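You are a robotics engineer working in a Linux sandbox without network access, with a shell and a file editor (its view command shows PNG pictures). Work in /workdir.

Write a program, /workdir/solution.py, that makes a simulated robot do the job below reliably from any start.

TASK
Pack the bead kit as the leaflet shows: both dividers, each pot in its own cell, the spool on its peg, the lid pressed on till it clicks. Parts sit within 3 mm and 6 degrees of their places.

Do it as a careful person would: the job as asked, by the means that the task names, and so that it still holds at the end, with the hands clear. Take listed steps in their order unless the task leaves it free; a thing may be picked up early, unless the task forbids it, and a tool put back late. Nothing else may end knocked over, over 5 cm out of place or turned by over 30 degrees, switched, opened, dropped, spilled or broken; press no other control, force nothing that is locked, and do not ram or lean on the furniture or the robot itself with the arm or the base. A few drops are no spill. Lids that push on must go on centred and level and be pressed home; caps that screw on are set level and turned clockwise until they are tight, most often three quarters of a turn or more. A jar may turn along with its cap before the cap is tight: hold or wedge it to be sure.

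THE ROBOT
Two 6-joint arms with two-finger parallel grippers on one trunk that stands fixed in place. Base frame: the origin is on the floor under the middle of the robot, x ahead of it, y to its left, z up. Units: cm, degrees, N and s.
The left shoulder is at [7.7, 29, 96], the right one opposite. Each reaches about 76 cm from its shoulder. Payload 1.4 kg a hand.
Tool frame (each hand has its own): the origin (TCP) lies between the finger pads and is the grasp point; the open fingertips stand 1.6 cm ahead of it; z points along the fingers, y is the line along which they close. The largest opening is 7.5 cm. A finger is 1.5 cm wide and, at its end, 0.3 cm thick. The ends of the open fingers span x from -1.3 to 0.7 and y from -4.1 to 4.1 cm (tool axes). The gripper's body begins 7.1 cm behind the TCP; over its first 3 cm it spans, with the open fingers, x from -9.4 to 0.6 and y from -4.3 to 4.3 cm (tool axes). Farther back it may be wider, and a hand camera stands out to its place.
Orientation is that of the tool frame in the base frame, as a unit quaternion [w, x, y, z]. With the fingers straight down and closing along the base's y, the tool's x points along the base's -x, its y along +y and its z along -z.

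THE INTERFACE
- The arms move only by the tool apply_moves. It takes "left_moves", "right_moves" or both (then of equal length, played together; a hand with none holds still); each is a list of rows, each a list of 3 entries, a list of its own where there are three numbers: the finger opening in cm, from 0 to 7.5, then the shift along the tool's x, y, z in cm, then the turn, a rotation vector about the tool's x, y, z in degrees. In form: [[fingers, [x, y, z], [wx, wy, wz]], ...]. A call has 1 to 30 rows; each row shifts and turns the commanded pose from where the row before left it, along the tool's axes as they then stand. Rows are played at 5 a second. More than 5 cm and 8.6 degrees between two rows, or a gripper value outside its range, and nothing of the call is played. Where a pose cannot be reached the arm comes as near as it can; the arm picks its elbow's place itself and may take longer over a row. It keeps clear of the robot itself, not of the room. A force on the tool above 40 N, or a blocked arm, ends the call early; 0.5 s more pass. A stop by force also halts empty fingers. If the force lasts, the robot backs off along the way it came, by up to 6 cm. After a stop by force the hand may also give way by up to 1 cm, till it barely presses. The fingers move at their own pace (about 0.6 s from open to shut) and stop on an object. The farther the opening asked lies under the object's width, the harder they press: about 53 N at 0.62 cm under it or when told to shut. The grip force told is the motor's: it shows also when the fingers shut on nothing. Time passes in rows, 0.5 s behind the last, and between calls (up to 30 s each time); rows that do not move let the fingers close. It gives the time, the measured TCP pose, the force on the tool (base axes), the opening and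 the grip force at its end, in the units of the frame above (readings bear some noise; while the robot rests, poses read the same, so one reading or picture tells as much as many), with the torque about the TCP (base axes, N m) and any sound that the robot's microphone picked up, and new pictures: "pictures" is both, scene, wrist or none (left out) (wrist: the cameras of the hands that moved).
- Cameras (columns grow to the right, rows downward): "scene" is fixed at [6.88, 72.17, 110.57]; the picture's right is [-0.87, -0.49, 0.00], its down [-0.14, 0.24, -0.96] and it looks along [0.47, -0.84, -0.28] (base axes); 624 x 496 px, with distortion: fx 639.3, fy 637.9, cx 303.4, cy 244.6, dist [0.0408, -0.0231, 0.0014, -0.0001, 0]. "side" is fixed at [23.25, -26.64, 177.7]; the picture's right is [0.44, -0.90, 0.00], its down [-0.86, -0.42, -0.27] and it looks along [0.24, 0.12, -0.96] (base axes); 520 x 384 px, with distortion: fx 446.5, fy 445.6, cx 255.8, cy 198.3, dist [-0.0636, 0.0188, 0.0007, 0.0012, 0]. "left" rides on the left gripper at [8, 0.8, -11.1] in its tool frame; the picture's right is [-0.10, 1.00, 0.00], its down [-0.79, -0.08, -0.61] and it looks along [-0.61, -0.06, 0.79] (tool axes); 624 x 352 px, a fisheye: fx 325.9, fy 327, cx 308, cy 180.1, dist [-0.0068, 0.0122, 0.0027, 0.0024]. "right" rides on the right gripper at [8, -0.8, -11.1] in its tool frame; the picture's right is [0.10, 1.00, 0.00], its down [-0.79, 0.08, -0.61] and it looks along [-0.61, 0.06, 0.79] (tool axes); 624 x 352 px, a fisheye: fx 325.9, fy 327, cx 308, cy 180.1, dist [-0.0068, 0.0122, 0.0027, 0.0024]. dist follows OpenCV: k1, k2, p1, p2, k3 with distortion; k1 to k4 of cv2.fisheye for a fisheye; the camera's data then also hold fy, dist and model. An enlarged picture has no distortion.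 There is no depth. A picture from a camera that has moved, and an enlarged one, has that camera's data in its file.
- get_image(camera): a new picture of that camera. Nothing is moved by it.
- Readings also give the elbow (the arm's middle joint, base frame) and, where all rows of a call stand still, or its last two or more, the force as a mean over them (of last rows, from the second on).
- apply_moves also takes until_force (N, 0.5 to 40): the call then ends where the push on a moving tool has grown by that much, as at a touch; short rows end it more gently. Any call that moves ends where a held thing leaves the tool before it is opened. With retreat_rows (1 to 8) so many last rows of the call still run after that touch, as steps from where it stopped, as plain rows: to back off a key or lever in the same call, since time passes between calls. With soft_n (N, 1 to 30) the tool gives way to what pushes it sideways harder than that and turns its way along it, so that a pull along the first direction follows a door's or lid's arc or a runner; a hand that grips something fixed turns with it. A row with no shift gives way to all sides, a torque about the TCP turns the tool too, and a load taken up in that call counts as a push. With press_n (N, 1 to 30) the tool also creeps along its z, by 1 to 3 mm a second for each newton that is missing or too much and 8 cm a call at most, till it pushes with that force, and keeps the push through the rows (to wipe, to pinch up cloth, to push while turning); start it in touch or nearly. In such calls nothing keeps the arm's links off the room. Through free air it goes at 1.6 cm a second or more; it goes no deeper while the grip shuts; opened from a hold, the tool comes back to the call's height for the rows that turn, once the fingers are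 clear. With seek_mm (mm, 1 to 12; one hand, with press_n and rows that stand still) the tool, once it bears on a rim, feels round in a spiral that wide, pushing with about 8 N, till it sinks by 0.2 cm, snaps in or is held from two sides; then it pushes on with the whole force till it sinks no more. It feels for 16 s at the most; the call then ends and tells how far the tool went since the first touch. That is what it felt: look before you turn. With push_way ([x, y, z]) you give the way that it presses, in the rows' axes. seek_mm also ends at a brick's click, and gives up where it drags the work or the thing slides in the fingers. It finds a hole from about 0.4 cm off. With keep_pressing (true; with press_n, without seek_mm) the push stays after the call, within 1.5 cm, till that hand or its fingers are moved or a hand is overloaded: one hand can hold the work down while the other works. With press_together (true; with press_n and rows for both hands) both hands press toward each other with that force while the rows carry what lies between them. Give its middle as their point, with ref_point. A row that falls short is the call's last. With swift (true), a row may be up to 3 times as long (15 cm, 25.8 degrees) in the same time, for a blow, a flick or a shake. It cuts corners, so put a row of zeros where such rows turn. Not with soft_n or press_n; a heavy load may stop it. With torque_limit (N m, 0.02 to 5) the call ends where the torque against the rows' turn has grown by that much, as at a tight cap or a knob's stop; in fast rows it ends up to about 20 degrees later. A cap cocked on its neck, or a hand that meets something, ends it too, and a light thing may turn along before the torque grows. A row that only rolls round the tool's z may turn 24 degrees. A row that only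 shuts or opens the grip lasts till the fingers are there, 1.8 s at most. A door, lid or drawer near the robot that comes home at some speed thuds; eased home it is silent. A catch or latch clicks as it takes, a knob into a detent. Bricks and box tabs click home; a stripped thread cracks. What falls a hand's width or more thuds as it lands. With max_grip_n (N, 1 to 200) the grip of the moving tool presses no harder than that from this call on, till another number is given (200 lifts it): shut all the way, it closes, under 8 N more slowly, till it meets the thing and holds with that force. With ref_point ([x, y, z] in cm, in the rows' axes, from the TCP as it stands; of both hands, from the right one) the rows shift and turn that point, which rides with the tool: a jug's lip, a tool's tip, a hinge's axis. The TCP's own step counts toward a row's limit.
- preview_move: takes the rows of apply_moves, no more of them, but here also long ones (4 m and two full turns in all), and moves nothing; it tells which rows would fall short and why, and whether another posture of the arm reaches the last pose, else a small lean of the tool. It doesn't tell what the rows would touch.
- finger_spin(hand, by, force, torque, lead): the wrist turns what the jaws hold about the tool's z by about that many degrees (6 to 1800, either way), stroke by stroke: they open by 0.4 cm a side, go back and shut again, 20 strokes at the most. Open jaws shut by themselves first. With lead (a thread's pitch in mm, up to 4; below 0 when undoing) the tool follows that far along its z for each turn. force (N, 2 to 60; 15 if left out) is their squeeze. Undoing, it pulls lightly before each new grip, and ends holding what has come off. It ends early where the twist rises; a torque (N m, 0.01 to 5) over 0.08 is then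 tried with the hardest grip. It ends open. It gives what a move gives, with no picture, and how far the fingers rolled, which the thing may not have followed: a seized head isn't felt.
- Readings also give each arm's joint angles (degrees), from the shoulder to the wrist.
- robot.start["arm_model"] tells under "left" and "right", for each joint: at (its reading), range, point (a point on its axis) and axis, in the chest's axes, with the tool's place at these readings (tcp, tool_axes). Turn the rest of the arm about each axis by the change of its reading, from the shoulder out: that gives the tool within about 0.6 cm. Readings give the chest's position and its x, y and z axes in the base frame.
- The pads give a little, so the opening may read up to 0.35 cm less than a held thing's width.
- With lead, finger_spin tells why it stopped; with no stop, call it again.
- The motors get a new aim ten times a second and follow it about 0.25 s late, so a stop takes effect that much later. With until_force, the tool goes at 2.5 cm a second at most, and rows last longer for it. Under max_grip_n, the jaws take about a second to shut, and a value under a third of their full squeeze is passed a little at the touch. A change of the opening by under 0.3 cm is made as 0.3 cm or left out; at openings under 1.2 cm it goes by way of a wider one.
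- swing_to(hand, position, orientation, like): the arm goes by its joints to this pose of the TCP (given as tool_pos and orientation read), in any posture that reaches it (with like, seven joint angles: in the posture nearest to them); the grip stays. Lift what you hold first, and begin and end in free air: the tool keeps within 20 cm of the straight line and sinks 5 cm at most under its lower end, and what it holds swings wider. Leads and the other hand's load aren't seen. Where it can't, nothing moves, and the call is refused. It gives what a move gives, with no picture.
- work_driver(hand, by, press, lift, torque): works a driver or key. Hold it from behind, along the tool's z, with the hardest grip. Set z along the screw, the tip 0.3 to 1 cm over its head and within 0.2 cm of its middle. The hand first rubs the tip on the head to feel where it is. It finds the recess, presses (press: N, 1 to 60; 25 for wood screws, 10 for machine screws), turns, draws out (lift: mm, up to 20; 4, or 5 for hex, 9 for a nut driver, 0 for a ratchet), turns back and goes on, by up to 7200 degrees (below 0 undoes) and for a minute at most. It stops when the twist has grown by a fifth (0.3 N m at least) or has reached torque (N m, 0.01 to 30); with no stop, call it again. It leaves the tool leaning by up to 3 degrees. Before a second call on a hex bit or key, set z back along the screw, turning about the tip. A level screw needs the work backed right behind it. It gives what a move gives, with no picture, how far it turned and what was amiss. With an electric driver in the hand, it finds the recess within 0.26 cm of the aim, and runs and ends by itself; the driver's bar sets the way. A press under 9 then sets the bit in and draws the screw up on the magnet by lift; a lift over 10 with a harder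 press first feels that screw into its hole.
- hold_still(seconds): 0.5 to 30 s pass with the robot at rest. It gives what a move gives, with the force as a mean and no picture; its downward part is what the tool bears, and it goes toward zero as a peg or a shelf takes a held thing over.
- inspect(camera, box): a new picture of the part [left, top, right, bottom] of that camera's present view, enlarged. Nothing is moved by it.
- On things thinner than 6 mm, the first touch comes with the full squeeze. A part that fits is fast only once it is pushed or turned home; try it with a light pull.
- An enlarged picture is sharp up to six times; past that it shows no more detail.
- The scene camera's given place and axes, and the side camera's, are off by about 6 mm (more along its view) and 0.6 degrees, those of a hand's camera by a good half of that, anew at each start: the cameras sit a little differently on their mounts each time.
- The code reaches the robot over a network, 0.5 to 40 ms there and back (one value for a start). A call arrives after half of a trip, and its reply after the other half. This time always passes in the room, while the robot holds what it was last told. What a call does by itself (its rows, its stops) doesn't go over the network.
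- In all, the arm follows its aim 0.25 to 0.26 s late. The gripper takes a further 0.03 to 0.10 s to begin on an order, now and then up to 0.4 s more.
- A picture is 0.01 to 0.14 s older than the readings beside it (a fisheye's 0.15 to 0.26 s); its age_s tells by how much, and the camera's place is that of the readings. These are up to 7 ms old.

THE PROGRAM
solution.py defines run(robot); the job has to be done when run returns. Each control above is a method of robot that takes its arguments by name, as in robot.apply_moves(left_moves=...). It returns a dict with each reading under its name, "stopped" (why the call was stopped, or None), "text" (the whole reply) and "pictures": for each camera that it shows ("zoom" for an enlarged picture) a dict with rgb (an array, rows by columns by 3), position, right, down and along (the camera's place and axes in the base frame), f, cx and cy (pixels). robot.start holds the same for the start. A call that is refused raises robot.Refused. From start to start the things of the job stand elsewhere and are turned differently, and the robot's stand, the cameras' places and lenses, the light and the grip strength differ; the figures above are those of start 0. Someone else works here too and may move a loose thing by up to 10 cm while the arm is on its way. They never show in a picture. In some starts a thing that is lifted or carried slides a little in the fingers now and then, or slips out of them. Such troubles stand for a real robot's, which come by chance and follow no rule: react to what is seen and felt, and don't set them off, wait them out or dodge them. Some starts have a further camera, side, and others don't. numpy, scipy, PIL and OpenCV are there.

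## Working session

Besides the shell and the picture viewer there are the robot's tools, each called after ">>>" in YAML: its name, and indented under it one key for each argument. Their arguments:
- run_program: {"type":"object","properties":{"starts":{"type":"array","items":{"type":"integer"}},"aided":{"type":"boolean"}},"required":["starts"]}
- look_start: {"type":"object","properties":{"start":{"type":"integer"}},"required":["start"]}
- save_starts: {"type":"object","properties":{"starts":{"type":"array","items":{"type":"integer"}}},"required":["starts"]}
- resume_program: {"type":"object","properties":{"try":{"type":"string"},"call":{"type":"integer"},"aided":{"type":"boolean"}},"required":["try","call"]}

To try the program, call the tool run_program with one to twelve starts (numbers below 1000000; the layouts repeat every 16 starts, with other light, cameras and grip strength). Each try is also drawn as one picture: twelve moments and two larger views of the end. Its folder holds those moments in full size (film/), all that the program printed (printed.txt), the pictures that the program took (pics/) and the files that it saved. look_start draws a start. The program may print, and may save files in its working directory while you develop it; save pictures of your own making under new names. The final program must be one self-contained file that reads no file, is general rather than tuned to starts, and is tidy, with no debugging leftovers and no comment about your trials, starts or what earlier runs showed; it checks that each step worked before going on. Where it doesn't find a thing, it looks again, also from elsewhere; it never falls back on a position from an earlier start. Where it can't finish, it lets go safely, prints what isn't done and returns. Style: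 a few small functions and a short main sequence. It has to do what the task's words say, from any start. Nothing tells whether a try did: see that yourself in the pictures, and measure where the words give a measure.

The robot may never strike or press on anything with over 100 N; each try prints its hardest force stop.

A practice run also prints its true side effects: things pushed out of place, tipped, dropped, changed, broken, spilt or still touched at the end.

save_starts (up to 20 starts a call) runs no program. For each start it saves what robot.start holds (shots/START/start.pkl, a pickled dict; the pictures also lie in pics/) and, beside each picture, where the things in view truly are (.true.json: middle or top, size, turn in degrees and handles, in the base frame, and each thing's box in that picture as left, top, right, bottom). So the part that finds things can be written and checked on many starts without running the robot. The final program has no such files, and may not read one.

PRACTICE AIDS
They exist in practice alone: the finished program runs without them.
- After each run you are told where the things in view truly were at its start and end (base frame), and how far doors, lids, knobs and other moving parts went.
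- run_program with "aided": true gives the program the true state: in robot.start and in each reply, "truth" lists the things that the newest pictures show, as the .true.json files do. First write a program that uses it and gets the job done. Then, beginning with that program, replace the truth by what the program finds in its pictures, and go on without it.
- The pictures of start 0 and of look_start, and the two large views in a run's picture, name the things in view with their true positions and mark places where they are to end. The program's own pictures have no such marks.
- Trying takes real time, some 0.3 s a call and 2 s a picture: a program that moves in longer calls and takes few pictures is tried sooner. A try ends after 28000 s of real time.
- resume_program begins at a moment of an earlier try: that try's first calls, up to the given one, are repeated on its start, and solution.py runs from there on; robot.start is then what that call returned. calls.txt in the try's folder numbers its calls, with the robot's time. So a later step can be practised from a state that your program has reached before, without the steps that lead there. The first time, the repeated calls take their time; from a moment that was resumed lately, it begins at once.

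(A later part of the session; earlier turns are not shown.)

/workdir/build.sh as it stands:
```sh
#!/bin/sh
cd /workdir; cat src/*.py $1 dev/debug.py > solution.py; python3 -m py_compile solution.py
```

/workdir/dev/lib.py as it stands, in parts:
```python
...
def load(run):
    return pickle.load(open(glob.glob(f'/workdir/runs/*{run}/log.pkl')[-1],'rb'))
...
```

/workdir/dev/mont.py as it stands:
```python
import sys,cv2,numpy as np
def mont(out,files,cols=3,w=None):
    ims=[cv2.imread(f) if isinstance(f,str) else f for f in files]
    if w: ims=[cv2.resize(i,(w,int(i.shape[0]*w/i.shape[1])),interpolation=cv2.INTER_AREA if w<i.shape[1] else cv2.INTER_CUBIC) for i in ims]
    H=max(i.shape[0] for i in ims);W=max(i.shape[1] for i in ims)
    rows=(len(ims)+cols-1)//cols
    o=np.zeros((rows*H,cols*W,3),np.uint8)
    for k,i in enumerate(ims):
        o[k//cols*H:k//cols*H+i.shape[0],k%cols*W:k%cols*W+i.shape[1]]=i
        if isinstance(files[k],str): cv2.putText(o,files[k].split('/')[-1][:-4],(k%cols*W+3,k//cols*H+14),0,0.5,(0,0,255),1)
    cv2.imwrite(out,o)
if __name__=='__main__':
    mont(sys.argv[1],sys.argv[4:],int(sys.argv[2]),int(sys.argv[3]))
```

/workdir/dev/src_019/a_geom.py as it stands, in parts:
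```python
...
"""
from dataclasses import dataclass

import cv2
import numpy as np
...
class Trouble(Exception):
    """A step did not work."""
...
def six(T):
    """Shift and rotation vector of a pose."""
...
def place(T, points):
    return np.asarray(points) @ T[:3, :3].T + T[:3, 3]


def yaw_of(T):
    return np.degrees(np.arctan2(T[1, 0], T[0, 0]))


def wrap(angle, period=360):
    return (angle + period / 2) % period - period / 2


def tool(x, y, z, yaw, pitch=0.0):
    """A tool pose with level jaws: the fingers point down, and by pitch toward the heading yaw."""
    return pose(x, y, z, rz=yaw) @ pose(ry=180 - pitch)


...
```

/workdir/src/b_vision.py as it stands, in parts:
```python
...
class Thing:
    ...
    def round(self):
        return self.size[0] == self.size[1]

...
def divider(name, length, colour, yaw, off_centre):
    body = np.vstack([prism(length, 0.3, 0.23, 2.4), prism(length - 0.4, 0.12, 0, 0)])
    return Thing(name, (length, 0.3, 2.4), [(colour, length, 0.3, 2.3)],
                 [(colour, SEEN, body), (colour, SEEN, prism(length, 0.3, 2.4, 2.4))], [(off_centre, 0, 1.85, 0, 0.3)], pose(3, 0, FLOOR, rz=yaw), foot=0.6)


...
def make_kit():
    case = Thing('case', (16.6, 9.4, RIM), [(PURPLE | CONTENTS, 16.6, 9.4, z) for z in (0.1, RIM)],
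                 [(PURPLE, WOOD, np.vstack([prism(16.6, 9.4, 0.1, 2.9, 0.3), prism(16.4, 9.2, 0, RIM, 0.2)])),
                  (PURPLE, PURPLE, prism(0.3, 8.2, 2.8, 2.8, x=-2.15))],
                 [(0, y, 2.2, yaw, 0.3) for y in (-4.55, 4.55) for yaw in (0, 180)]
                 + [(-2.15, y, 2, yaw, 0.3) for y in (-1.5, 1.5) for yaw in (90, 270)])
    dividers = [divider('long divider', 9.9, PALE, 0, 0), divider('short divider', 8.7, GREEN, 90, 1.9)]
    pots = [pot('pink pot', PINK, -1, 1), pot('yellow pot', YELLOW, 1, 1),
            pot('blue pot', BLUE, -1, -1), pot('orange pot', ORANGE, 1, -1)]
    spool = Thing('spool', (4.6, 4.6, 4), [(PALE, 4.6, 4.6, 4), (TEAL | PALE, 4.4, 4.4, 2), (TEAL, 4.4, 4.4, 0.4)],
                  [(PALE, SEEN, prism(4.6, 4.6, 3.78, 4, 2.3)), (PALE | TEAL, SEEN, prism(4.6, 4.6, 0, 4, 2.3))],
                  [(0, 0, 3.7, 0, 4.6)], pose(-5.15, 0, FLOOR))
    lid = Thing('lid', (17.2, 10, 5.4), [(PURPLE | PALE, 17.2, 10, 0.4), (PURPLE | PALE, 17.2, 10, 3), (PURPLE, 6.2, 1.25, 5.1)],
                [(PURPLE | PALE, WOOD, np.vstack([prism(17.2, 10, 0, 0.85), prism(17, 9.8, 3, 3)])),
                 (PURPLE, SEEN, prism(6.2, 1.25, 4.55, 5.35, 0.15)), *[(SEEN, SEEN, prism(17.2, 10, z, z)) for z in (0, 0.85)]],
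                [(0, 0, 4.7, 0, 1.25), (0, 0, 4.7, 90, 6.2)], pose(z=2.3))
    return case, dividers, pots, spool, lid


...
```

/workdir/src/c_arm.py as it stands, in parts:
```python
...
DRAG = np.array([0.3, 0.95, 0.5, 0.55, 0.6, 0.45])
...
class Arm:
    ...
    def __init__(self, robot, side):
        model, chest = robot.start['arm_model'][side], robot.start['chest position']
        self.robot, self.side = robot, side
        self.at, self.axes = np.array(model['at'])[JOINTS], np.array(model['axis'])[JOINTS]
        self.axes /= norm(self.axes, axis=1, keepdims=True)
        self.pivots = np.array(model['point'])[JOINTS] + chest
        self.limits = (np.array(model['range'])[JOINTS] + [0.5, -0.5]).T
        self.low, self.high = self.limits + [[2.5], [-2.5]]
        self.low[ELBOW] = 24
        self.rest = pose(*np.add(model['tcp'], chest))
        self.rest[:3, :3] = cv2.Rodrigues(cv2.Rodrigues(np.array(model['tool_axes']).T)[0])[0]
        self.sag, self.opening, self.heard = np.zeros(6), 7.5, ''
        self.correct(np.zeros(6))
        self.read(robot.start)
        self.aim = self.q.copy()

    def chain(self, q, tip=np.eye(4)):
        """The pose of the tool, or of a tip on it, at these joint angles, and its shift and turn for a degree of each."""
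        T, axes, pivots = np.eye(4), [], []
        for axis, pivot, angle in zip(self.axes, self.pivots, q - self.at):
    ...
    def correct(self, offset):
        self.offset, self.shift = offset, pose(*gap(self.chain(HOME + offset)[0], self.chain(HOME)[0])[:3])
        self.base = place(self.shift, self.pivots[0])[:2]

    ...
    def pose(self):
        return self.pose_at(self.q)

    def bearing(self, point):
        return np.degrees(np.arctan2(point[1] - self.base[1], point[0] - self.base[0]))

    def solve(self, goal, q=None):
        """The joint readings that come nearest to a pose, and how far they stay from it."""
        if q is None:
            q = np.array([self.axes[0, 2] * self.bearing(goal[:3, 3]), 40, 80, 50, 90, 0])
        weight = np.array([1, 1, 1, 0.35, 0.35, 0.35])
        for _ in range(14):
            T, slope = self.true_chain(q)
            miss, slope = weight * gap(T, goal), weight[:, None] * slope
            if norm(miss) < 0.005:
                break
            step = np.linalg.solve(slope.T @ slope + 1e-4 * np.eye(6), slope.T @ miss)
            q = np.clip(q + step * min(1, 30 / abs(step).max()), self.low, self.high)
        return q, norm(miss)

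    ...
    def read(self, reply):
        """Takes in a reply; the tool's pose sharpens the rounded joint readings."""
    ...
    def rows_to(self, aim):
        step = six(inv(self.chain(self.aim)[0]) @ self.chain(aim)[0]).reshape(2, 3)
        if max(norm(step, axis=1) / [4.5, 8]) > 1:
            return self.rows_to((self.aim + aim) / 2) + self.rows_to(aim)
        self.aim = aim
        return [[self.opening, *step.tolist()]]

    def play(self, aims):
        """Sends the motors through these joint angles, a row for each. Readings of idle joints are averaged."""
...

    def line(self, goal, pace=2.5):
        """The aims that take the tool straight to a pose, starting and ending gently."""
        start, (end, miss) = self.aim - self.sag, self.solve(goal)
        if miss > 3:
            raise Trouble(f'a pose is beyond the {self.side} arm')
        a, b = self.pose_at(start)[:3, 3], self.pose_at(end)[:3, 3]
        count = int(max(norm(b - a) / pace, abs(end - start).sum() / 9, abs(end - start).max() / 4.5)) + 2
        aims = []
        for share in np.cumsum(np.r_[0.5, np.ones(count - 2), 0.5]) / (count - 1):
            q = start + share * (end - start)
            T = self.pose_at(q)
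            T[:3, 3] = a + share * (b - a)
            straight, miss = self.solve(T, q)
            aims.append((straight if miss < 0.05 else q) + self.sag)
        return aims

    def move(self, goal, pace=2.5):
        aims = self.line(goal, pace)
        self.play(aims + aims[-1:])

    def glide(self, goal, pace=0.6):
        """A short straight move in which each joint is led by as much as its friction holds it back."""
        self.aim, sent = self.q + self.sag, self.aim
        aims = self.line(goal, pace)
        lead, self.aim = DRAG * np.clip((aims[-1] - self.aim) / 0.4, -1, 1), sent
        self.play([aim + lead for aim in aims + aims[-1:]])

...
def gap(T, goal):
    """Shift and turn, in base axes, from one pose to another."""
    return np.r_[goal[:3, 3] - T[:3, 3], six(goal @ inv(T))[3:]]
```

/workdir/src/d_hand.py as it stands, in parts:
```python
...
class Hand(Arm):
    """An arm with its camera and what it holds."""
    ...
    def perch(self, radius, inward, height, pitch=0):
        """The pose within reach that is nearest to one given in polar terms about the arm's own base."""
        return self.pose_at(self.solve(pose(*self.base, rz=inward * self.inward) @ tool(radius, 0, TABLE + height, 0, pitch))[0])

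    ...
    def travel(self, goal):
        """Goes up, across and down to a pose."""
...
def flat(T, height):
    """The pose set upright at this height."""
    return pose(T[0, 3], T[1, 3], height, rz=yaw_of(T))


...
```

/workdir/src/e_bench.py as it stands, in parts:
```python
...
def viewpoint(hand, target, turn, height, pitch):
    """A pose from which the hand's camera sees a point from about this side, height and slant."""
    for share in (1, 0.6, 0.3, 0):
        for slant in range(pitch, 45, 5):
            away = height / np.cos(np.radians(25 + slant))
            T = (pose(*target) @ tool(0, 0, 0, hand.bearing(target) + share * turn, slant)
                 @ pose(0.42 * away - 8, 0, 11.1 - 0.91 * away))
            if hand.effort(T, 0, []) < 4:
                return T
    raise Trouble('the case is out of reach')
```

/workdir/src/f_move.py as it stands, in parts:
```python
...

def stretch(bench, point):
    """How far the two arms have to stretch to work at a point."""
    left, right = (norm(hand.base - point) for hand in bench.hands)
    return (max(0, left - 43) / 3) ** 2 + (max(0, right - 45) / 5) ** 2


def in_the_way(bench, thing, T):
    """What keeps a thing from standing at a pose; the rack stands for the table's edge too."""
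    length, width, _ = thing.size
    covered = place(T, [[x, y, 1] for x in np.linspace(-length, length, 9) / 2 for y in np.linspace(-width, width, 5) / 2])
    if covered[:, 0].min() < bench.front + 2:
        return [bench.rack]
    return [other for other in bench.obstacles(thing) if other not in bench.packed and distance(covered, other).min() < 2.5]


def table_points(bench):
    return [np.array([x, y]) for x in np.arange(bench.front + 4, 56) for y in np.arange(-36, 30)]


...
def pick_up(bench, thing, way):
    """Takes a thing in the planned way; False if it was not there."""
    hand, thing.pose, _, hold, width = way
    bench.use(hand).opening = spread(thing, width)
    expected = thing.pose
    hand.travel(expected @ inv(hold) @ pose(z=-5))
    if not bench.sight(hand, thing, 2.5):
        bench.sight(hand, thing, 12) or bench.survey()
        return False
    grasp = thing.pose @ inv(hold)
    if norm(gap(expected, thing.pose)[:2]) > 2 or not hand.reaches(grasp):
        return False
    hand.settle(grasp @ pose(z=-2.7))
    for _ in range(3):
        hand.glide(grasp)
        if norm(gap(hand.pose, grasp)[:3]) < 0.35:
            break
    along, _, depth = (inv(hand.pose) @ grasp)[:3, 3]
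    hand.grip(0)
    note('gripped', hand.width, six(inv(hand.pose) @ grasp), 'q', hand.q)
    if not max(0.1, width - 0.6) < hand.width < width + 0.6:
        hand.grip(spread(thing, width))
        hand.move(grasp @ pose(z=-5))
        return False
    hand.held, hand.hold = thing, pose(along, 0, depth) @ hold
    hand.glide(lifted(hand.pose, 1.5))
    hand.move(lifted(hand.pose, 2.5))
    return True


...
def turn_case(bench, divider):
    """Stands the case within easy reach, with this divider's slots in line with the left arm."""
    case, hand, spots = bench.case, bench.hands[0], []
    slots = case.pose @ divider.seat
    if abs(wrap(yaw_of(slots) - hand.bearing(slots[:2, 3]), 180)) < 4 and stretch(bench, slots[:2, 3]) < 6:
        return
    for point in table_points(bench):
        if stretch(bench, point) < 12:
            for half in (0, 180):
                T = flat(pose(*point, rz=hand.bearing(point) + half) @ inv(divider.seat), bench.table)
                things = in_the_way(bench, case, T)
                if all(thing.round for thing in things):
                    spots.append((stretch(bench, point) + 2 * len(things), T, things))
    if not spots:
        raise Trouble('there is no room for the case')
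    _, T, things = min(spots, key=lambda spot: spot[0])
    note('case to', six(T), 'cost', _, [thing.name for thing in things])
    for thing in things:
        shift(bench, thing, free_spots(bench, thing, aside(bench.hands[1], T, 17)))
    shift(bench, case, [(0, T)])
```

```bash
cd /workdir/dev; cat > s5.py <<'E'
from lib import *
for run in sys.argv[1:]:
    D=load(run);print(run)
    for side in('left','right'):
        P=[p for p in D['plays'] if p['side']==side and p['by'] in('move','settle')]
        for k in range(0,len(P),max(1,len(P)//6)):
            Q=P[k:k+max(1,len(P)//6)]
            print(' ',side,Q[0]['call'],'aim-q',np.mean([p['aims'][-1]-p['q'] for p in Q],0),'sag',Q[-1]['sag'],'qmax3 %.0f'%max(p['aims'][:,3].max() for p in Q))
r=pickle.load(open('/workdir/shots/0/start.pkl','rb'));print(np.array(r['arm_model']['left']['range']))
E
python3 s5.py 021_start30 021_start26 | cut -c1-200
```

```text
021_start30
  left 2 aim-q [-0.04 -0.24 -0.16 -0.02 -0.04  0.02] sag [-0.13 -0.06  0.04 -0.33 -0.07 -0.11] qmax3 85
  left 273 aim-q [-0.17 -0.73  0.94 -0.63 -0.04 -0.10] sag [-0.19 -0.23  0.09 -0.62  0.01 -0.05] qmax3 84
  left 708 aim-q [ 0.07 -1.64  2.63 -1.18  0.04  0.01] sag [-0.19 -0.23  0.09 -0.62  0.01 -0.05] qmax3 84
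  left 1047 aim-q [ 0.33 -2.55  4.00 -1.58  0.17  0.16] sag [-0.19 -0.23  0.09 -0.62  0.01 -0.05] qmax3 84
  left 1387 aim-q [ 0.45 -2.87  4.53 -1.71  0.19  0.12] sag [-0.19 -0.23  0.09 -0.62  0.01 -0.05] qmax3 87
  left 1712 aim-q [-0.52 -0.85  1.05 -0.54 -0.78 -1.02] sag [-0.19 -0.23  0.09 -0.62  0.01 -0.05] qmax3 84
  right 4 aim-q [ 0.02 -0.06 -0.26  0.03 -0.03 -0.06] sag [-0.17 -0.11 -0.21 -0.08  0.11 -0.00] qmax3 85
  right 567 aim-q [-0.23 -0.06  0.16 -0.38 -0.23 -0.31] sag [-0.17 -0.11 -0.21 -0.08  0.11 -0.00] qmax3 85
  right 863 aim-q [-0.27 -0.15  0.82 -1.20 -0.29 -0.40] sag [-0.17 -0.11 -0.21 -0.08  0.11 -0.00] qmax3 85
  right 1159 aim-q [-0.27 -0.10  1.53 -2.24 -0.24 -0.43] sag [-0.17 -0.11 -0.21 -0.08  0.11 -0.00] qmax3 85
  right 1447 aim-q [-0.31 -0.08  0.70 -0.91 -0.44 -0.51] sag [-0.17 -0.11 -0.21 -0.08  0.11 -0.00] qmax3 87
  right 1747 aim-q [-0.37 -0.15  0.15 -0.16 -0.54 -0.56] sag [-0.17 -0.11 -0.21 -0.08  0.11 -0.00] qmax3 85
  right 2042 aim-q [-1.16 -0.12  0.32  0.08 -0.92 -1.66] sag [-0.17 -0.11 -0.21 -0.08  0.11 -0.00] qmax3 84
021_start26
  left 2 aim-q [-0.13 -0.15  0.30 -0.01 -0.08 -0.09] sag [ 0.00  0.00  0.00  0.00  0.00  0.00] qmax3 85
  left 65 aim-q [ 0.04 -0.40 -0.06  0.05  0.21  0.12] sag [-0.03 -0.35  0.40 -0.26 -0.02 -0.02] qmax3 85
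  left 117 aim-q [-0.17 -0.21 -0.35  0.34 -0.16 -0.10] sag [-0.02 -0.29  0.02  0.02  0.03 -0.11] qmax3 80
  left 157 aim-q [ 0.06 -0.07 -0.54  0.40  0.06  0.15] sag [-0.02 -0.07 -0.38  0.13 -0.05  0.10] qmax3 77
  left 227 aim-q [ 0.06 -0.35 -0.43  0.16  0.03  0.19] sag [ 0.04 -0.06 -0.33  0.11 -0.04  0.14] qmax3 61
  left 250 aim-q [ 0.12 -0.27 -0.55  0.27  0.18  0.40] sag [ 0.08 -0.25 -0.06  0.02  0.06  0.20] qmax3 77
  left 520 aim-q [ 0.12 -0.42 -0.88  0.56  0.09  0.28] sag [ 0.08 -0.25 -0.06  0.02  0.06  0.20] qmax3 77
  right 4 aim-q [-0.01  0.07 -0.05  0.15 -0.03 -0.04] sag [ 0.00  0.00  0.00  0.00  0.00  0.00] qmax3 85
  right 86 aim-q [-0.08 -0.26 -0.09  0.00 -0.00 -0.12] sag [-0.06 -0.20  0.13 -0.14 -0.05 -0.12] qmax3 78
  right 206 aim-q [-0.16 -0.09 -0.56  0.06 -0.04 -0.23] sag [-0.17 -0.07 -0.15 -0.21  0.01 -0.22] qmax3 78
  right 325 aim-q [-0.19 -0.09 -0.33  0.05  0.13 -0.27] sag [-0.24 -0.35  0.26 -0.37  0.15 -0.36] qmax3 78
  right 429 aim-q [-0.37  0.07 -0.46 -0.08  0.12 -0.38] sag [-0.36  0.15 -0.36 -0.25  0.08 -0.39] qmax3 78
  right 482 aim-q [-0.23 -0.05 -0.36 -0.10 -0.08 -0.47] sag [-0.17 -0.28 -0.14 -0.54  0.05 -0.36] qmax3 78
[[-148.00  173.00]
 [ -88.00  118.00]
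 [   0.00    0.00]
 [   2.00  175.00]
 [ -88.00   88.00]
 [   2.00  178.00]
 [-118.00  118.00]]
```

```bash
cd /workdir/dev; cat > s6.py <<'E'
from lib import *
D=load('021_start30')
def rd(r,side):
    w,*v=r[side+'_orientation'];return pose(*r[side+'_tool_pos'],*np.multiply(v,2*np.degrees(np.arctan2(norm(v),w))/norm(v)))
side='left';C=[c for c in D['calls'][:1500] if c[0]=='apply_moves' and side+'_moves' in c[1]]
for dp,da in((9,9),(2,1),(2,2),(3,2),(1,1),(2,9),(9,1),(3,1)):
    T=rd(C[3][2],side);o=[]
    for k,c in enumerate(C[4:]):
        for f,s,w in c[1][side+'_moves']: T=T@pose(*np.round(s,dp),*np.round(w,da))
        if k%100==99 or k==len(C)-5: o.append(gap(rd(c[2],side),T))
    print(dp,da,o[1],o[3],o[-1])
print(C[50][2]['text'][:900])
E
python3 s6.py | cut -c1-200
```

```text
9 9 [ 0.09  0.15 -0.14 -0.82 -1.18 -0.30] [-1.02 -0.20 -0.82 -0.74 -0.97 -0.84] [-1.02 -0.20 -0.82 -0.74 -0.97 -0.84]
2 1 [ 0.78 -0.17  0.62  0.53 -4.39 -4.61] [  4.12   0.53   0.20   0.50 -17.01 -13.31] [  4.12   0.53   0.20   0.50 -17.01 -13.31]
2 2 [ 0.34  0.12  0.13 -0.81 -1.07 -0.32] [ 0.23 -0.01 -0.14 -1.07 -0.99 -0.62] [ 0.23 -0.01 -0.14 -1.07 -0.99 -0.62]
3 2 [ 0.23  0.09 -0.11 -0.81 -1.07 -0.32] [-0.84 -0.32 -0.96 -1.07 -0.99 -0.62] [-0.84 -0.32 -0.96 -1.07 -0.99 -0.62]
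1 1 [-0.81 -0.43 -2.43  0.53 -4.39 -4.61] [  1.50  10.76  -5.95   0.50 -17.01 -13.31] [  1.50  10.76  -5.95   0.50 -17.01 -13.31]
2 9 [ 0.23  0.17  0.11 -0.82 -1.18 -0.30] [ 0.16  0.09  0.02 -0.74 -0.97 -0.84] [ 0.16  0.09  0.02 -0.74 -0.97 -0.84]
9 1 [ 0.64 -0.17  0.36  0.53 -4.39 -4.61] [  3.04   0.41  -0.82   0.50 -17.01 -13.31] [  3.04   0.41  -0.82   0.50 -17.01 -13.31]
3 1 [ 0.68 -0.18  0.38  0.53 -4.39 -4.61] [  3.14   0.39  -0.79   0.50 -17.01 -13.31] [  3.14   0.39  -0.79   0.50 -17.01 -13.31]
time: 281.3
left_tool_pos: [46.76, 23.7, 77.3]
left_orientation: [0.051, 0.709, 0.7, -0.066]
left_contact_force: [0.6, -0.1, 2.1]
left_moment: [0.05, 0.09, -0.05]
left_gripper_width: 3.33
left_grip_force: 0.0
left_joint angles: [10.9, 43.8, 0.0, 91.6, 44.0, 80.5, -79.7]
left_elbow: [25.9, 26.19, 115.1]
right_tool_pos: [29.88, -29.8, 101.87]
right_orientation: [0.237, -0.54, 0.791, 0.16]
right_contact_force: [1.4, -0.2, 1.0]
right_moment: [0.02, -0.05, 0.02]
right_gripper_width: 7.49
right_grip_force: 0.1
right_joint angles: [-12.4, -11.7, 0.0, 107.0, 78.7, 57.3, -79.3]
right_elbow: [2.68, -29.29, 121.89]
left joints allow a turn about the tool's z of: [30.0, -200.0]
chest position: [0.0, 0.04, 96.0]
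chest axes: [[1.0, 0.0, 0.0], [0.0, 1.0, 0.0], [0.0, 0.0, 1.0]]
```

```bash
cd /workdir; grep -h 'gripped' runs/021_start*/out.txt | awk '{print $5, $6,$7,$8,$9}' | sed 's/\[//' | awk '{w=int($1*1+0.5); n[w]++; if($2==""){$2=$3}; print}' | sort -n | awk '{printf "%s | ", $0; if(NR%4==0) print ""}' | cut -c1-200
```

```text
0.17 -0.00 0.02 -0.07 0.14 | 0.18  0.04 0.15 -0.12 | 0.18 -0.19 0.15 -0.08 -0.38 | 0.19  0.10 0.01 -0.13 | 
0.19  0.12 -0.02 -0.01 | 0.21  0.08 0.05 -0.13 | 0.22  0.02 -0.04 -0.04 | 0.22  0.04 -0.01 -0.08 | 
0.22  0.05 -0.08 0.57 | 0.22  0.05 0.06 -0.09 | 0.22  0.16 -0.06 0.03 | 0.22  0.26 0.07 0.07 | 
0.22 -0.01 -0.02 -0.18 0.14 | 0.22 -0.09 -0.02 0.37 -0.02 | 0.23  0.06 -0.00 -0.20 | 0.24  0.02 -0.08 -0.02 | 
0.24  0.11 -0.01 0.03 | 0.24  0.19 -0.01 0.02 | 0.24  0.31 0.04 -0.02 | 0.24 -0.02 0.13 -0.18 -0.21 | 
0.24 -0.04 -0.07 -0.33 0.17 | 0.25  0.03 0.00 -0.06 | 0.25  0.04 0.04 -0.25 | 0.58  0.05 0.15 -0.10 | 
0.60  0.17 -0.08 -0.17 | 1.32  0.03 0.06 -0.22 | 1.32  0.06 -0.06 -0.10 | 1.32  0.06 -0.07 -0.11 | 
1.32  0.07 -0.01 -0.17 | 1.32  0.09 -0.05 -0.13 | 1.32  0.09 0.01 -0.01 | 1.32  0.20 0.30 -0.08 | 
1.32  0.25 -0.01 -0.02 | 1.32 -0.01 0.00 -0.21 0.07 | 1.32 -0.01 0.05 -0.01 0.07 | 1.32 -0.05 -0.11 -0.23 0.19 | 
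1.33  0.09 0.01 -0.02 | 1.33  0.09 0.08 -0.01 | 1.33  0.42 -0.08 0.07 | 1.33 -0.01 0.10 -0.16 -0.17 | 
3.53  0.21 0.02 -0.02 | 3.55  0.31 -0.06 0.18 | 3.56  0.08 0.03 0.08 | 3.56  0.19 0.05 0.01 | 
3.56  0.24 -0.04 0.02 | 3.56  0.27 -0.07 -0.05 | 3.56  0.48 0.01 0.02 | 3.56 -0.05 -0.03 0.14 -0.01 | 
3.57  0.04 -0.01 0.03 | 3.57  0.08 -0.05 -0.15 | 3.57  0.29 0.04 -0.00 | 3.57  0.36 -0.01 0.18 | 
3.58  0.02 -0.04 -0.06 | 3.58  0.09 0.02 -0.14 | 3.58  0.18 -0.03 -0.03 | 3.58  0.44 0.10 -0.11 | 
3.58 -0.00 0.04 -0.11 0.07 | 3.58 -0.03 0.01 -0.07 -0.04 | 3.58 -0.13 0.06 -0.15 0.02 | 3.58 -0.19 -0.07 0.03 0.15 | 
3.59  0.05 0.00 -0.14 | 3.59  0.13 -0.07 -0.26 | 3.59  0.13 -0.09 0.11 | 3.59  0.15 0.01 -0.00 | 
3.59  0.28 -0.05 0.10 | 3.59 -0.01 0.12 0.02 -0.07 | 3.59 -0.04 -0.02 -0.08 0.03 | 3.59 -0.18 0.06 0.04 -0.04 | 
3.59 -0.24 0.05 -0.04 -0.20 | 3.60 -0.02 -0.01 -0.03 0.00 | 3.60 -0.04 0.05 -0.07 0.06 | 3.60 -0.09 0.08 -0.06 0.15 | 
3.60 -0.12 -0.02 -0.36 0.00 | 3.60 -0.16 0.01 0.10 0.02 | 3.61  0.01 0.04 0.00 | 3.61  0.04 0.04 0.01 | 
3.61  0.05 -0.04 0.01 | 3.61  0.14 -0.05 0.01 | 4.34  0.35 0.07 -0.03 | 4.37  0.07 0.03 -0.27 | 
4.42  0.18 0.02 0.02 | 4.43  0.03 -0.01 0.03 | 4.43 -0.08 0.07 0.00 -0.08 | 4.46  0.21 0.02 0.02 | 
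4.46  0.24 -0.04 0.01 | 4.46  0.34 0.02 0.03 | 4.48  0.06 0.07 0.05 | 4.48 -0.06 0.01 -0.08 0.14 | 
6.33  0.26 0.07 0.03 | 6.35  0.23 -0.06 -0.07 | 
```

```bash
cd /workdir; grep -l 'left the tool' runs/*/out.txt; for f in $(grep -l 'left the tool' runs/*/out.txt); do grep -B3 -A1 -m1 'left the tool' $f | cut -c1-170; done; ls runs | wc -l
```

```text
runs/011_start0/out.txt
runs/021_start33/out.txt
 110 c54 v24 grasp miss [-0.22  0.12 -0.14 -0.07 -0.40  0.16]
 111 c55 v24 gripped 0.24 [-0.20  0.17 -0.15  0.01 -0.45  0.10]
 114 c58 v25 hold case [-0.01  0.02  0.09  0.54 -0.04  0.13] support 0.84 width 0.24
 116 c59 v25 !! stopped in row 6 (right hand): the held thing left the tool; the commanded pose is now the measured one ['stopped in row 6 (right hand): the held thing le
 116 c59 v25 Traceback (most recent call last):
 371 c195 v64 plan case 1.32 ('right', array([  37.63,    1.11, -135.29]), 'pitch', 0)
 379 c199 v65 sight case [ 37.78  -2.95  74.01   0.07   0.08 133.85] moved [ 0.24  0.13  0.01] score 0.61 support 0.94
 388 c204 v65 gripped 0.22 [-0.09 -0.02  0.37 -0.02 -0.11  0.02] q [36.80 53.28 75.27 55.42 90.47 -4.58]
 389 c205 v65 !! stopped in row 5 (right hand): the held thing left the tool; the commanded pose is now the measured one ['stopped in row 5 (right hand): the held thing l
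 389 c205 v65 TROUBLE stopped in row 5 (right hand): the held thing left the tool; the commanded pose is now the measured one
63
```

```bash
cd /workdir; cp -r src dev/src_021; python3 - <<'E'
import sys
sys.path.insert(0,'dev'); from ed import sub
sub('b_vision.py',("for y in (-1.5, 1.5) for yaw in (90, 270)","for y in (-2.2, 2.2) for yaw in (90, 270)"))
sub('c_arm.py',
("""        self.read(robot.start)
        self.aim = self.q.copy()
""","""        self.read(robot.start)
        self.halt()

    def halt(self):
        self.aim, self.commanded = self.q.copy(), self.chain(self.q)[0]
"""),
("""                break
            step = np.linalg.solve(""","""                break
            slope *= np.where(slope.T @ miss > 0, q < self.high, q > self.low)
            step = np.linalg.solve("""),
("""        step = six(inv(self.chain(self.aim)[0]) @ self.chain(aim)[0]).reshape(2, 3)
        if max(norm(step, axis=1) / [4.5, 8]) > 1:
            return self.rows_to((self.aim + aim) / 2) + self.rows_to(aim)
        self.aim = aim
""","""        step = six(inv(self.commanded) @ self.chain(aim)[0]).round(2).reshape(2, 3)
        if max(norm(step, axis=1) / [4.5, 8]) > 1:
            return self.rows_to((self.aim + aim) / 2) + self.rows_to(aim)
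        self.aim, self.commanded = aim, self.commanded @ pose(*step.ravel())
"""),
("""                self.aim = self.q.copy()
                raise""","""                self.halt()
                raise"""),
("""    def line(self, goal, pace=2.5):
        \"\"\"The aims that take the tool straight to a pose, starting and ending gently.\"\"\"
        start, (end, miss) = self.aim - self.sag, self.solve(goal)
""","""    def line(self, start, goal, pace):
        \"\"\"The aims that take the tool from some joint angles straight to a pose, starting and ending gently.\"\"\"
        end, miss = self.solve(goal)
"""),
("""        aims = self.line(goal, pace)
        self.play(aims + aims[-1:])""","""        aims = self.line(self.aim - self.sag, goal, pace)
        self.play(aims + aims[-1:])"""),
("""        self.aim, sent = self.q + self.sag, self.aim
        aims = self.line(goal, pace)
        lead, self.aim = DRAG * np.clip((aims[-1] - self.aim) / 0.4, -1, 1), sent
""","""        aims = self.line(self.q, goal, pace)
        lead = DRAG * np.clip((aims[-1] - self.sag - self.q) / 0.4, -1, 1)
"""),
("""        aims = self.line(goal, pace)
        self.play(aims + [aims""","""        aims = self.line(self.aim - self.sag, goal, pace)
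        self.play(aims + [aims"""))
sub('e_bench.py',
("""        for slant in range(pitch, 45, 5):""","""        for slant in range(pitch, 50, 5):"""),
("""    raise Trouble('the case is out of reach')""","""    raise Trouble(f'the {hand.side} hand finds no place to look from')"""))
sub('f_move.py',
("""def stretch(bench, point):
    \"\"\"How far the two arms have to stretch to work at a point.\"\"\"
    left, right = (norm(hand.base - point) for hand in bench.hands)
    return (max(0, left - 43) / 3) ** 2 + (max(0, right - 45) / 5) ** 2
""","""def stretch(bench, T):
    \"\"\"How far the left arm has to stretch for the dividers, and the right one for the lid, with the case at a pose.\"\"\"
    left, right = (norm(hand.base - place(T, [x, 0, 0])[:2]) for hand, x in zip(bench.hands, (3, 0)))
    return (max(0, left - 43) / 3) ** 2 + (max(0, right - 45) / 3) ** 2
"""),
("bench.front + 2:","bench.front + 1:"),
("""    hand.travel(expected @ inv(hold) @ pose(z=-5))
""","""    steep, top = hold[2, 2] < -0.7, place(expected, [0, 0, thing.size[2]])
    hand.travel(expected @ inv(hold) @ pose(z=-5) if steep else viewpoint(hand, top, 0, 12, 30))
"""),
("""    if abs(wrap(yaw_of(slots) - hand.bearing(slots[:2, 3]), 180)) < 4 and stretch(bench, slots[:2, 3]) < 6:
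        return
    for point in table_points(bench):
        if stretch(bench, point) < 12:
            for half in (0, 180):
                T = flat(pose(*point, rz=hand.bearing(point) + half) @ inv(divider.seat), bench.table)
                things = in_the_way(bench, case, T)
                if all(thing.round for thing in things):
                    spots.append((stretch(bench, point) + 2 * len(things), T, things))
""","""    if abs(wrap(yaw_of(slots) - hand.bearing(slots[:2, 3]), 180)) < 4 and stretch(bench, case.pose) < 8:
        return
    for point, half in product(table_points(bench), (0, 180)):
        T = flat(pose(*point, rz=hand.bearing(point) + half) @ inv(divider.seat), bench.table)
        if stretch(bench, T) < 14:
            things = in_the_way(bench, case, T)
            if all(thing.round for thing in things):
                spots.append((stretch(bench, T) + len(things), T, things))
"""))
sub('a_geom.py',("from dataclasses import dataclass\n","from dataclasses import dataclass\nfrom itertools import product\n"))
E
cd dev; cat > s7.py <<'E'
from lib import *
class R: pass
r=R();r.start=pickle.load(open('/workdir/shots/0/start.pkl','rb'));h=Hand(r,'right');rng=np.random.default_rng(0)
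src=open('/workdir/dev/src_021/c_arm.py').read();ns=dict(globals());exec(src,ns);old=ns['Arm'].solve
h.correct(np.array([.5,-.5,1,2,1,-2]))
n=0;f=[0,0];M=[]
for k in range(1500):
    T=pose(*h.base,rz=rng.uniform(-30,60))@tool(rng.uniform(22,72),0,rng.uniform(76,104),rng.uniform(-100,100),rng.uniform(0,60))
    a,b=old(h,T)[1],h.solve(T)[1];M.append((a,b))
M=np.array(M);print('ok old',np.mean(M[:,0]<.05),'new',np.mean(M[:,1]<.05),'lost',np.sum((M[:,0]<.05)&(M[:,1]>.05)),'won',np.sum((M[:,1]<.05)&(M[:,0]>.05)))
b=M[(M>.05).all(1)];print('worse',np.sum(b[:,1]>b[:,0]+.05),'of',len(b),np.percentile(b[:,1]/b[:,0],[5,50,95]))
for s in ('left','right'):
    h=Hand(r,s)
    for vary in(-1,0,1):
        for radius,inward,height,pitch in ((34, 40, 30, 5), (36, 5, 32, 25), (24, -10, 28, 0)):
            T=h.perch(radius + 2 * vary, inward - 8 * vary, height, pitch);print(s,six(T)[:3],h.solve(T))
    print(six(h.lookout),h.solve(h.lookout))
E
python3 s7.py | cut -c1-150; (timeout 550 python3 u6.py 5 6 14 15 0 1 2 3 > u6a.txt &  timeout 550 python3 u6.py 4 7 8 9 10 11 12 13 > u6b.txt; wait); cat u6a.txt u6b.txt
```

```text
ok old 0.5873333333333334 new 0.5926666666666667 lost 0 won 8
worse 32 of 611 [ 0.12  0.24  1.02]
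left [  27.33    6.27  103.63] (array([ 48.00,  15.88,  72.67,  85.00,  90.01,   0.00]), np.float64(6.7069924016756e-05))
left [  39.12   22.32  106.00] (array([ 13.00,   3.67,  83.28,  68.06,  90.01,   0.00]), np.float64(0.0003867032329324756))
left [  27.98   30.74  102.00] (array([-2.00, -1.21, 96.67, 84.55, 90.01,  0.00]), np.float64(0.00012926209643162074))
left [  31.88    8.24  103.44] (array([ 40.00,  19.63,  68.07,  85.00,  90.01,   0.00]), np.float64(7.168738532805091e-05))
left [  41.85   26.83  106.00] (array([  5.00,   8.18,  78.26,  68.57,  90.01,   0.00]), np.float64(0.00025820565812769737))
left [  29.63   34.14  102.00] (array([-10.00,   3.14,  92.24,  84.63,  90.01,   0.00]), np.float64(8.374777067613952e-05))
left [  36.24   11.07  103.24] (array([ 32.00,  23.28,  63.40,  85.00,  90.01,   0.00]), np.float64(0.00010016091902436681))
left [  43.94   31.96  106.00] (array([-3.00, 12.87, 72.62, 69.51, 90.01,  0.00]), np.float64(0.0001786790531313374))
left [  30.72   38.00  101.99] (array([-18.00,   7.52,  87.45,  85.00,  90.01,   0.00]), np.float64(5.139214453704719e-05))
[ 29.99  29.97 102.00  83.41 123.28 -26.30] (array([-14.17, -11.31, 106.78,  79.20,  55.36, -80.67]), np.float64(0.00027805522367845676))
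right [ 27.33  -6.33 103.63] (array([48.00, 15.87, 72.67, 85.00, 90.00, -0.00]), np.float64(6.728206832764295e-05))
right [ 39.12 -22.38 106.00] (array([13.00,  3.65, 83.28, 68.06, 90.00, -0.00]), np.float64(0.00038784979913752363))
right [ 27.98 -30.80 102.00] (array([-2.00, -1.22, 96.66, 84.56, 90.00, -0.00]), np.float64(0.00012968436710195476))
right [ 31.88  -8.30 103.44] (array([40.00, 19.62, 68.07, 85.00, 90.00, -0.00]), np.float64(7.176792472665824e-05))
right [ 41.85 -26.89 106.00] (array([ 5.00,  8.16, 78.27, 68.57, 90.00, -0.00]), np.float64(0.00025898517240003526))
right [ 29.63 -34.20 102.00] (array([-10.00,   3.13,  92.23,  84.64,  90.00,  -0.00]), np.float64(8.402710143041845e-05))
right [ 36.24 -11.13 103.24] (array([32.00, 23.27, 63.41, 85.00, 90.00, -0.00]), np.float64(0.00010031519477858462))
right [ 43.94 -32.02 106.00] (array([-3.00, 12.86, 72.63, 69.51, 90.00, -0.00]), np.float64(0.00017920126585423048))
right [ 30.72 -38.06 101.99] (array([-18.00,   7.51,  87.45,  85.00,  90.00,  -0.00]), np.float64(5.1594052673920334e-05))
[ 29.99 -30.03 102.00 -83.46 123.26  26.31] (array([-14.20, -11.25, 106.73,  79.24,  55.35, -80.75]), np.float64(0.00028021371851950195))
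5 5s [blu r p10 e68/115 r0/0 ->[40, -30, 0]] | [cas l p0 e60/31 r-71/87 ->[46, -1, 142]] | lon l p10 e94/68 r83/0 | [cas r p10 e65/69 r-18/72 ->[44, 2, 58]] | sho l p20 e76/82 r85/0 | pin r p20 e92/76 r1/0 | yel r p20 e76/50 r4/1 | blu r p20 e127/68 r0/24 | [ora l p55 e65/117 r-4/4 ->[39, -10, -45]] | ora l p20 e67/79 r-23/-2 | [spo r p40 e74/134 r0/30 ->[39, -11, 0]] | spo r p0 e89/65 r0/51 | [lid l p60 e72/60 r-17/48 ->[41, -19, -90]] | lid r p20 e110/72 r-74/-17
6 6s [blu r p10 e69/115 r6/0 ->[40, -30, 0]] | [spo r p20 e73/108 r-4/0 ->[47, -30, 0]] | [cas l p20 e70/74 r14/-5 ->[46, -1, 142]] | lon l p10 e95/68 r-86/0 | [cas r p10 e65/66 r-18/72 ->[44, 3, 59]] | sho l p10 e75/64 r-84/0 | [pin l p60 e67/132 r4/64 ->[39, 14, 30]] | pin l p0 e94/66 r-3/-38 | yel l p20 e56/97 r3/-3 | blu r p20 e127/65 r0/24 | [ora r p20 e75/113 r2/2 ->[39, -9, 30]] | ora l p20 e70/81 r-24/-2 | spo r p0 e78/67 r0/65 | [lid l p60 e64/76 r50/40 ->[45, -14, 0]] | lid r p20 e103/69 r22/-17
14 7s [cas l p10 e72/43 r28/-91 ->[46, 1, 144]] | lon l p10 e93/73 r-79/0 | [cas r p20 e78/74 r-19/75 ->[44, 2, 58]] | sho l p20 e76/82 r-81/0 | pin r p20 e103/76 r-1/0 | yel r p20 e99/50 r-3/1 | [blu r p40 e62/132 r1/31 ->[39, -10, 0]] | blu l p20 e67/79 r-23/2 | [ora r p20 e80/115 r0/1 ->[39, -10, 30]] | ora l p20 e67/79 r-23/-2 | [spo l p60 e63/119 r-9/4 ->[39, -11, -45]] | spo r p0 e89/65 r0/51 | [lid l p60 e57/72 r-52/41 ->[45, -15, 0]] | lid r p20 e104/72 r20/-17
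15 5s [cas l p20 e86/74 r-12/5 ->[46, -1, 142]] | lon l p10 e95/68 r-86/0 | [cas r p10 e65/69 r-18/72 ->[44, 2, 58]] | sho l p20 e76/82 r-88/0 | [pin l p50 e76/113 r1/4 ->[39, -10, -45]] | pin r p20 e115/76 r1/0 | yel r p20 e107/50 r0/1 | blu r p20 e122/68 r-4/24 | [ora r p60 e56/125 r0/-67 ->[39, -10, 90]] | ora l p20 e67/79 r-23/-2 | spo r p10 e60/77 r-3/-4 | [lid l p40 e79/68 r3/-11 ->[47, -14, -150]] | lid r p20 e98/72 r-8/-17
0 5s [cas r p0 e62/95 r-67/74 ->[41, -3, 137]] | lon l p10 e105/79 r-70/0 | [blu r p30 e75/131 r2/-47 ->[40, -30, 45]] | [cas r p0 e72/90 r-11/75 ->[40, -2, 50]] | sho l p10 e87/63 r-69/0 | pin r p20 e52/98 r5/7 | [yel r p50 e77/130 r1/6 ->[34, 6, 45]] | yel l p0 e93/65 r-3/38 | blu r p0 e102/66 r0/42 | ora r p20 e105/71 r-5/47 | spo r p10 e69/100 r5/2 | [lid l p40 e89/57 r0/-26 ->[36, -23, -90]] | lid r p0 e120/61 r-68/-9
1 4s [cas r p0 e99/82 r35/-1 ->[35, -5, 129]] | lon l p0 e119/71 r-70/0 | [cas r p0 e82/103 r-1/76 ->[36, -4, 45]] | sho l p10 e107/71 r-74/0 | [pin r p40 e71/130 r6/-4 ->[30, 4, 60]] | pin l p0 e98/68 r2/3 | yel r p0 e109/68 r5/55 | blu r p20 e67/104 r-1/53 | ora r p0 e66/66 r-62/49 | spo l p0 e69/66 r26/-59 | [lid l p40 e69/63 r85/-21 ->[31, -25, -90]] | lid r p0 e134/81 r-69/-3
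2 4s [pin r p20 e81/126 r7/-6 ->[40, -25, 15]] | [yel r p0 e80/117 r-1/-1 ->[35, -31, 0]] | [spo r p20 e74/105 r0/4 ->[48, -27, 0]] | [cas r p20 e66/50 r42/-100 ->[41, -1, 138]] | lon l p0 e106/65 r-73/0 | [cas r p0 e66/80 r-10/75 ->[40, 2, 54]] | sho l p10 e92/75 r-76/0 | pin r p10 e114/72 r36/6 | yel r p20 e136/69 r43/-7 | blu r p10 e110/68 r0/44 | ora r p20 e122/62 r-7/32 | spo r p0 e73/75 r3/2 | [lid l p40 e76/73 r9/-29 ->[36, -19, -90]] | lid r p10 e120/70 r-67/-10
3 2s [cas l p10 e78/71 r90/-5 ->[41, -1, 138]] | lon l p0 e106/65 r-73/0 | [cas r p0 e66/80 r-10/75 ->[40, 2, 54]] | sho l p10 e92/75 r-76/0 | pin r p10 e94/72 r-6/6 | yel r p20 e120/69 r2/-7 | blu r p10 e64/68 r2/44 | ora r p20 e112/61 r-5/32 | spo r p0 e113/75 r-4/2 | [lid l p40 e64/80 r21/-7 ->[42, -15, -150]] | lid r p10 e100/69 r-6/-10
4 2s lon l p0 e122/92 r75/-2 | [cas l p0 e79/102 r-8/78 ->[36, 0, -139]] | sho l p0 e106/63 r74/0 | pin r p0 e67/73 r-15/1 | yel l p20 e65/96 r7/3 | blu l p20 e69/109 r-2/-3 | ora r p20 e58/113 r1/-52 | spo r p20 e58/85 r4/3 | [lid l p30 e71/62 r94/-26 ->[32, -20, -90]] | lid r p0 e126/68 r-60/3
7 3s [cas l p30 e73/63 r6/-99 ->[39, -1, 137]] | lon l p0 e119/72 r-70/0 | [cas r p0 e74/77 r-7/75 ->[40, 3, 55]] | sho l p10 e107/77 r-74/0 | pin l p0 e108/74 r0/3 | yel l p20 e75/106 r-22/-3 | blu r p10 e110/64 r-5/44 | ora r p20 e104/58 r-2/32 | spo r p0 e95/72 r0/2 | [lid l p30 e78/71 r0/-32 ->[36, -15, 180]] | lid r p10 e116/66 r25/-10
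8 5s [ora r p20 e67/127 r2/-1 ->[40, -31, 0]] | [cas l p10 e114/71 r-29/5 ->[41, -1, 138]] | lon l p0 e108/65 r77/0 | [cas r p0 e66/80 r-10/75 ->[40, 2, 54]] | sho l p10 e94/75 r80/0 | pin r p10 e115/72 r-29/6 | yel r p20 e116/69 r-7/-7 | [blu r p30 e65/97 r0/-4 ->[34, 10, 60]] | blu l p10 e114/72 r5/3 | ora r p20 e127/62 r-1/32 | spo r p20 e48/106 r3/2 | [lid l p40 e79/80 r-3/-7 ->[42, -15, -150]] | lid r p10 e100/70 r-6/-10
9 8s [ora r p0 e67/102 r-43/0 ->[40, -30, 0]] | [cas l p10 e98/64 r25/-5 ->[41, -3, 137]] | lon l p10 e110/79 r82/0 | [yel r p30 e80/121 r-1/0 ->[47, -30, 0]] | [cas r p0 e72/80 r-11/75 ->[40, 2, 54]] | sho l p10 e93/75 r80/0 | [pin r p40 e78/110 r-3/-4 ->[34, 10, 60]] | pin l p0 e101/72 r5/3 | yel r p20 e108/69 r0/-7 | [blu r p50 e74/121 r-3/-3 ->[34, 10, 60]] | blu l p10 e114/71 r5/3 | ora r p20 e127/61 r0/32 | [spo l p30 e63/133 r-2/-42 ->[34, 11, -75]] | spo l p0 e103/67 r3/51 | [lid l p40 e85/80 r3/-7 ->[42, -15, -150]] | lid r p10 e100/69 r-6/-10
10 4s [ora r p0 e70/102 r4/0 ->[40, -30, 0]] | [cas l p40 e72/48 r6/105 ->[41, -1, 138]] | lon l p0 e106/65 r-73/0 | [spo r p30 e69/121 r1/-1 ->[47, -31, 0]] | [cas r p0 e66/80 r-10/75 ->[40, 2, 54]] | sho l p10 e92/75 r-76/0 | pin r p10 e63/72 r4/6 | yel r p20 e132/69 r6/-7 | blu r p0 e76/67 r-31/-83 | ora r p20 e127/62 r0/32 | spo r p0 e78/75 r-1/2 | [lid l p40 e86/73 r3/-29 ->[36, -19, -90]] | lid r p10 e120/69 r-67/-10
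11 4s [cas r p0 e67/82 r-53/-1 ->[35, -5, 129]] | lon l p0 e123/71 r-79/0 | [cas r p0 e82/76 r-1/-81 ->[38, -1, -138]] | sho l p10 e110/74 r-82/0 | pin l p10 e108/71 r-2/-3 | yel r p0 e71/89 r1/-2 | [blu r p40 e73/124 r0/-4 ->[31, 6, 60]] | blu l p0 e100/71 r0/-3 | ora r p0 e129/93 r1/-37 | spo r p20 e59/83 r-1/0 | [lid l p40 e54/74 r89/26 ->[36, -19, -30]] | lid r p0 e112/64 r44/0
12 4s [pin r p10 e78/115 r-1/0 ->[40, -30, 0]] | [cas r p10 e54/55 r48/-96 ->[41, -1, 138]] | lon l p0 e109/65 r-80/0 | [spo r p30 e67/121 r-5/0 ->[47, -30, 0]] | [cas r p0 e66/80 r-10/75 ->[40, 2, 54]] | sho l p10 e94/75 r-83/0 | pin r p10 e115/72 r0/6 | yel r p20 e77/69 r7/-7 | blu r p10 e116/68 r0/44 | ora r p20 e101/62 r1/32 | spo r p0 e78/75 r0/2 | [lid l p40 e82/80 r-4/-7 ->[42, -15, -150]] | lid r p10 e100/69 r-6/-10
13 4s [cas r p0 e74/69 r-43/-2 ->[36, -2, 133]] | lon l p0 e123/78 r-79/0 | [cas r p0 e69/77 r-2/-77 ->[36, 0, -139]] | sho l p0 e108/63 r-77/0 | pin r p0 e124/73 r-3/1 | yel r p0 e85/92 r5/1 | [blu l p40 e80/133 r-1/69 ->[29, 7, 15]] | blu l p0 e107/80 r0/-3 | ora r p0 e108/94 r-16/-33 | spo r p20 e67/86 r4/3 | [lid l p30 e82/62 r-63/-26 ->[32, -20, -90]] | lid r p0 e126/68 r-60/3
```

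```bash
cd /workdir; python3 - <<'E'
import sys
sys.path.insert(0,'dev'); from ed import sub
sub('f_move.py',("stretch(bench, T) + len(things)","stretch(bench, T) + 2 * len(things)"))
E
./build.sh; python3 -c "import solution"
```

```text
(no output)
```

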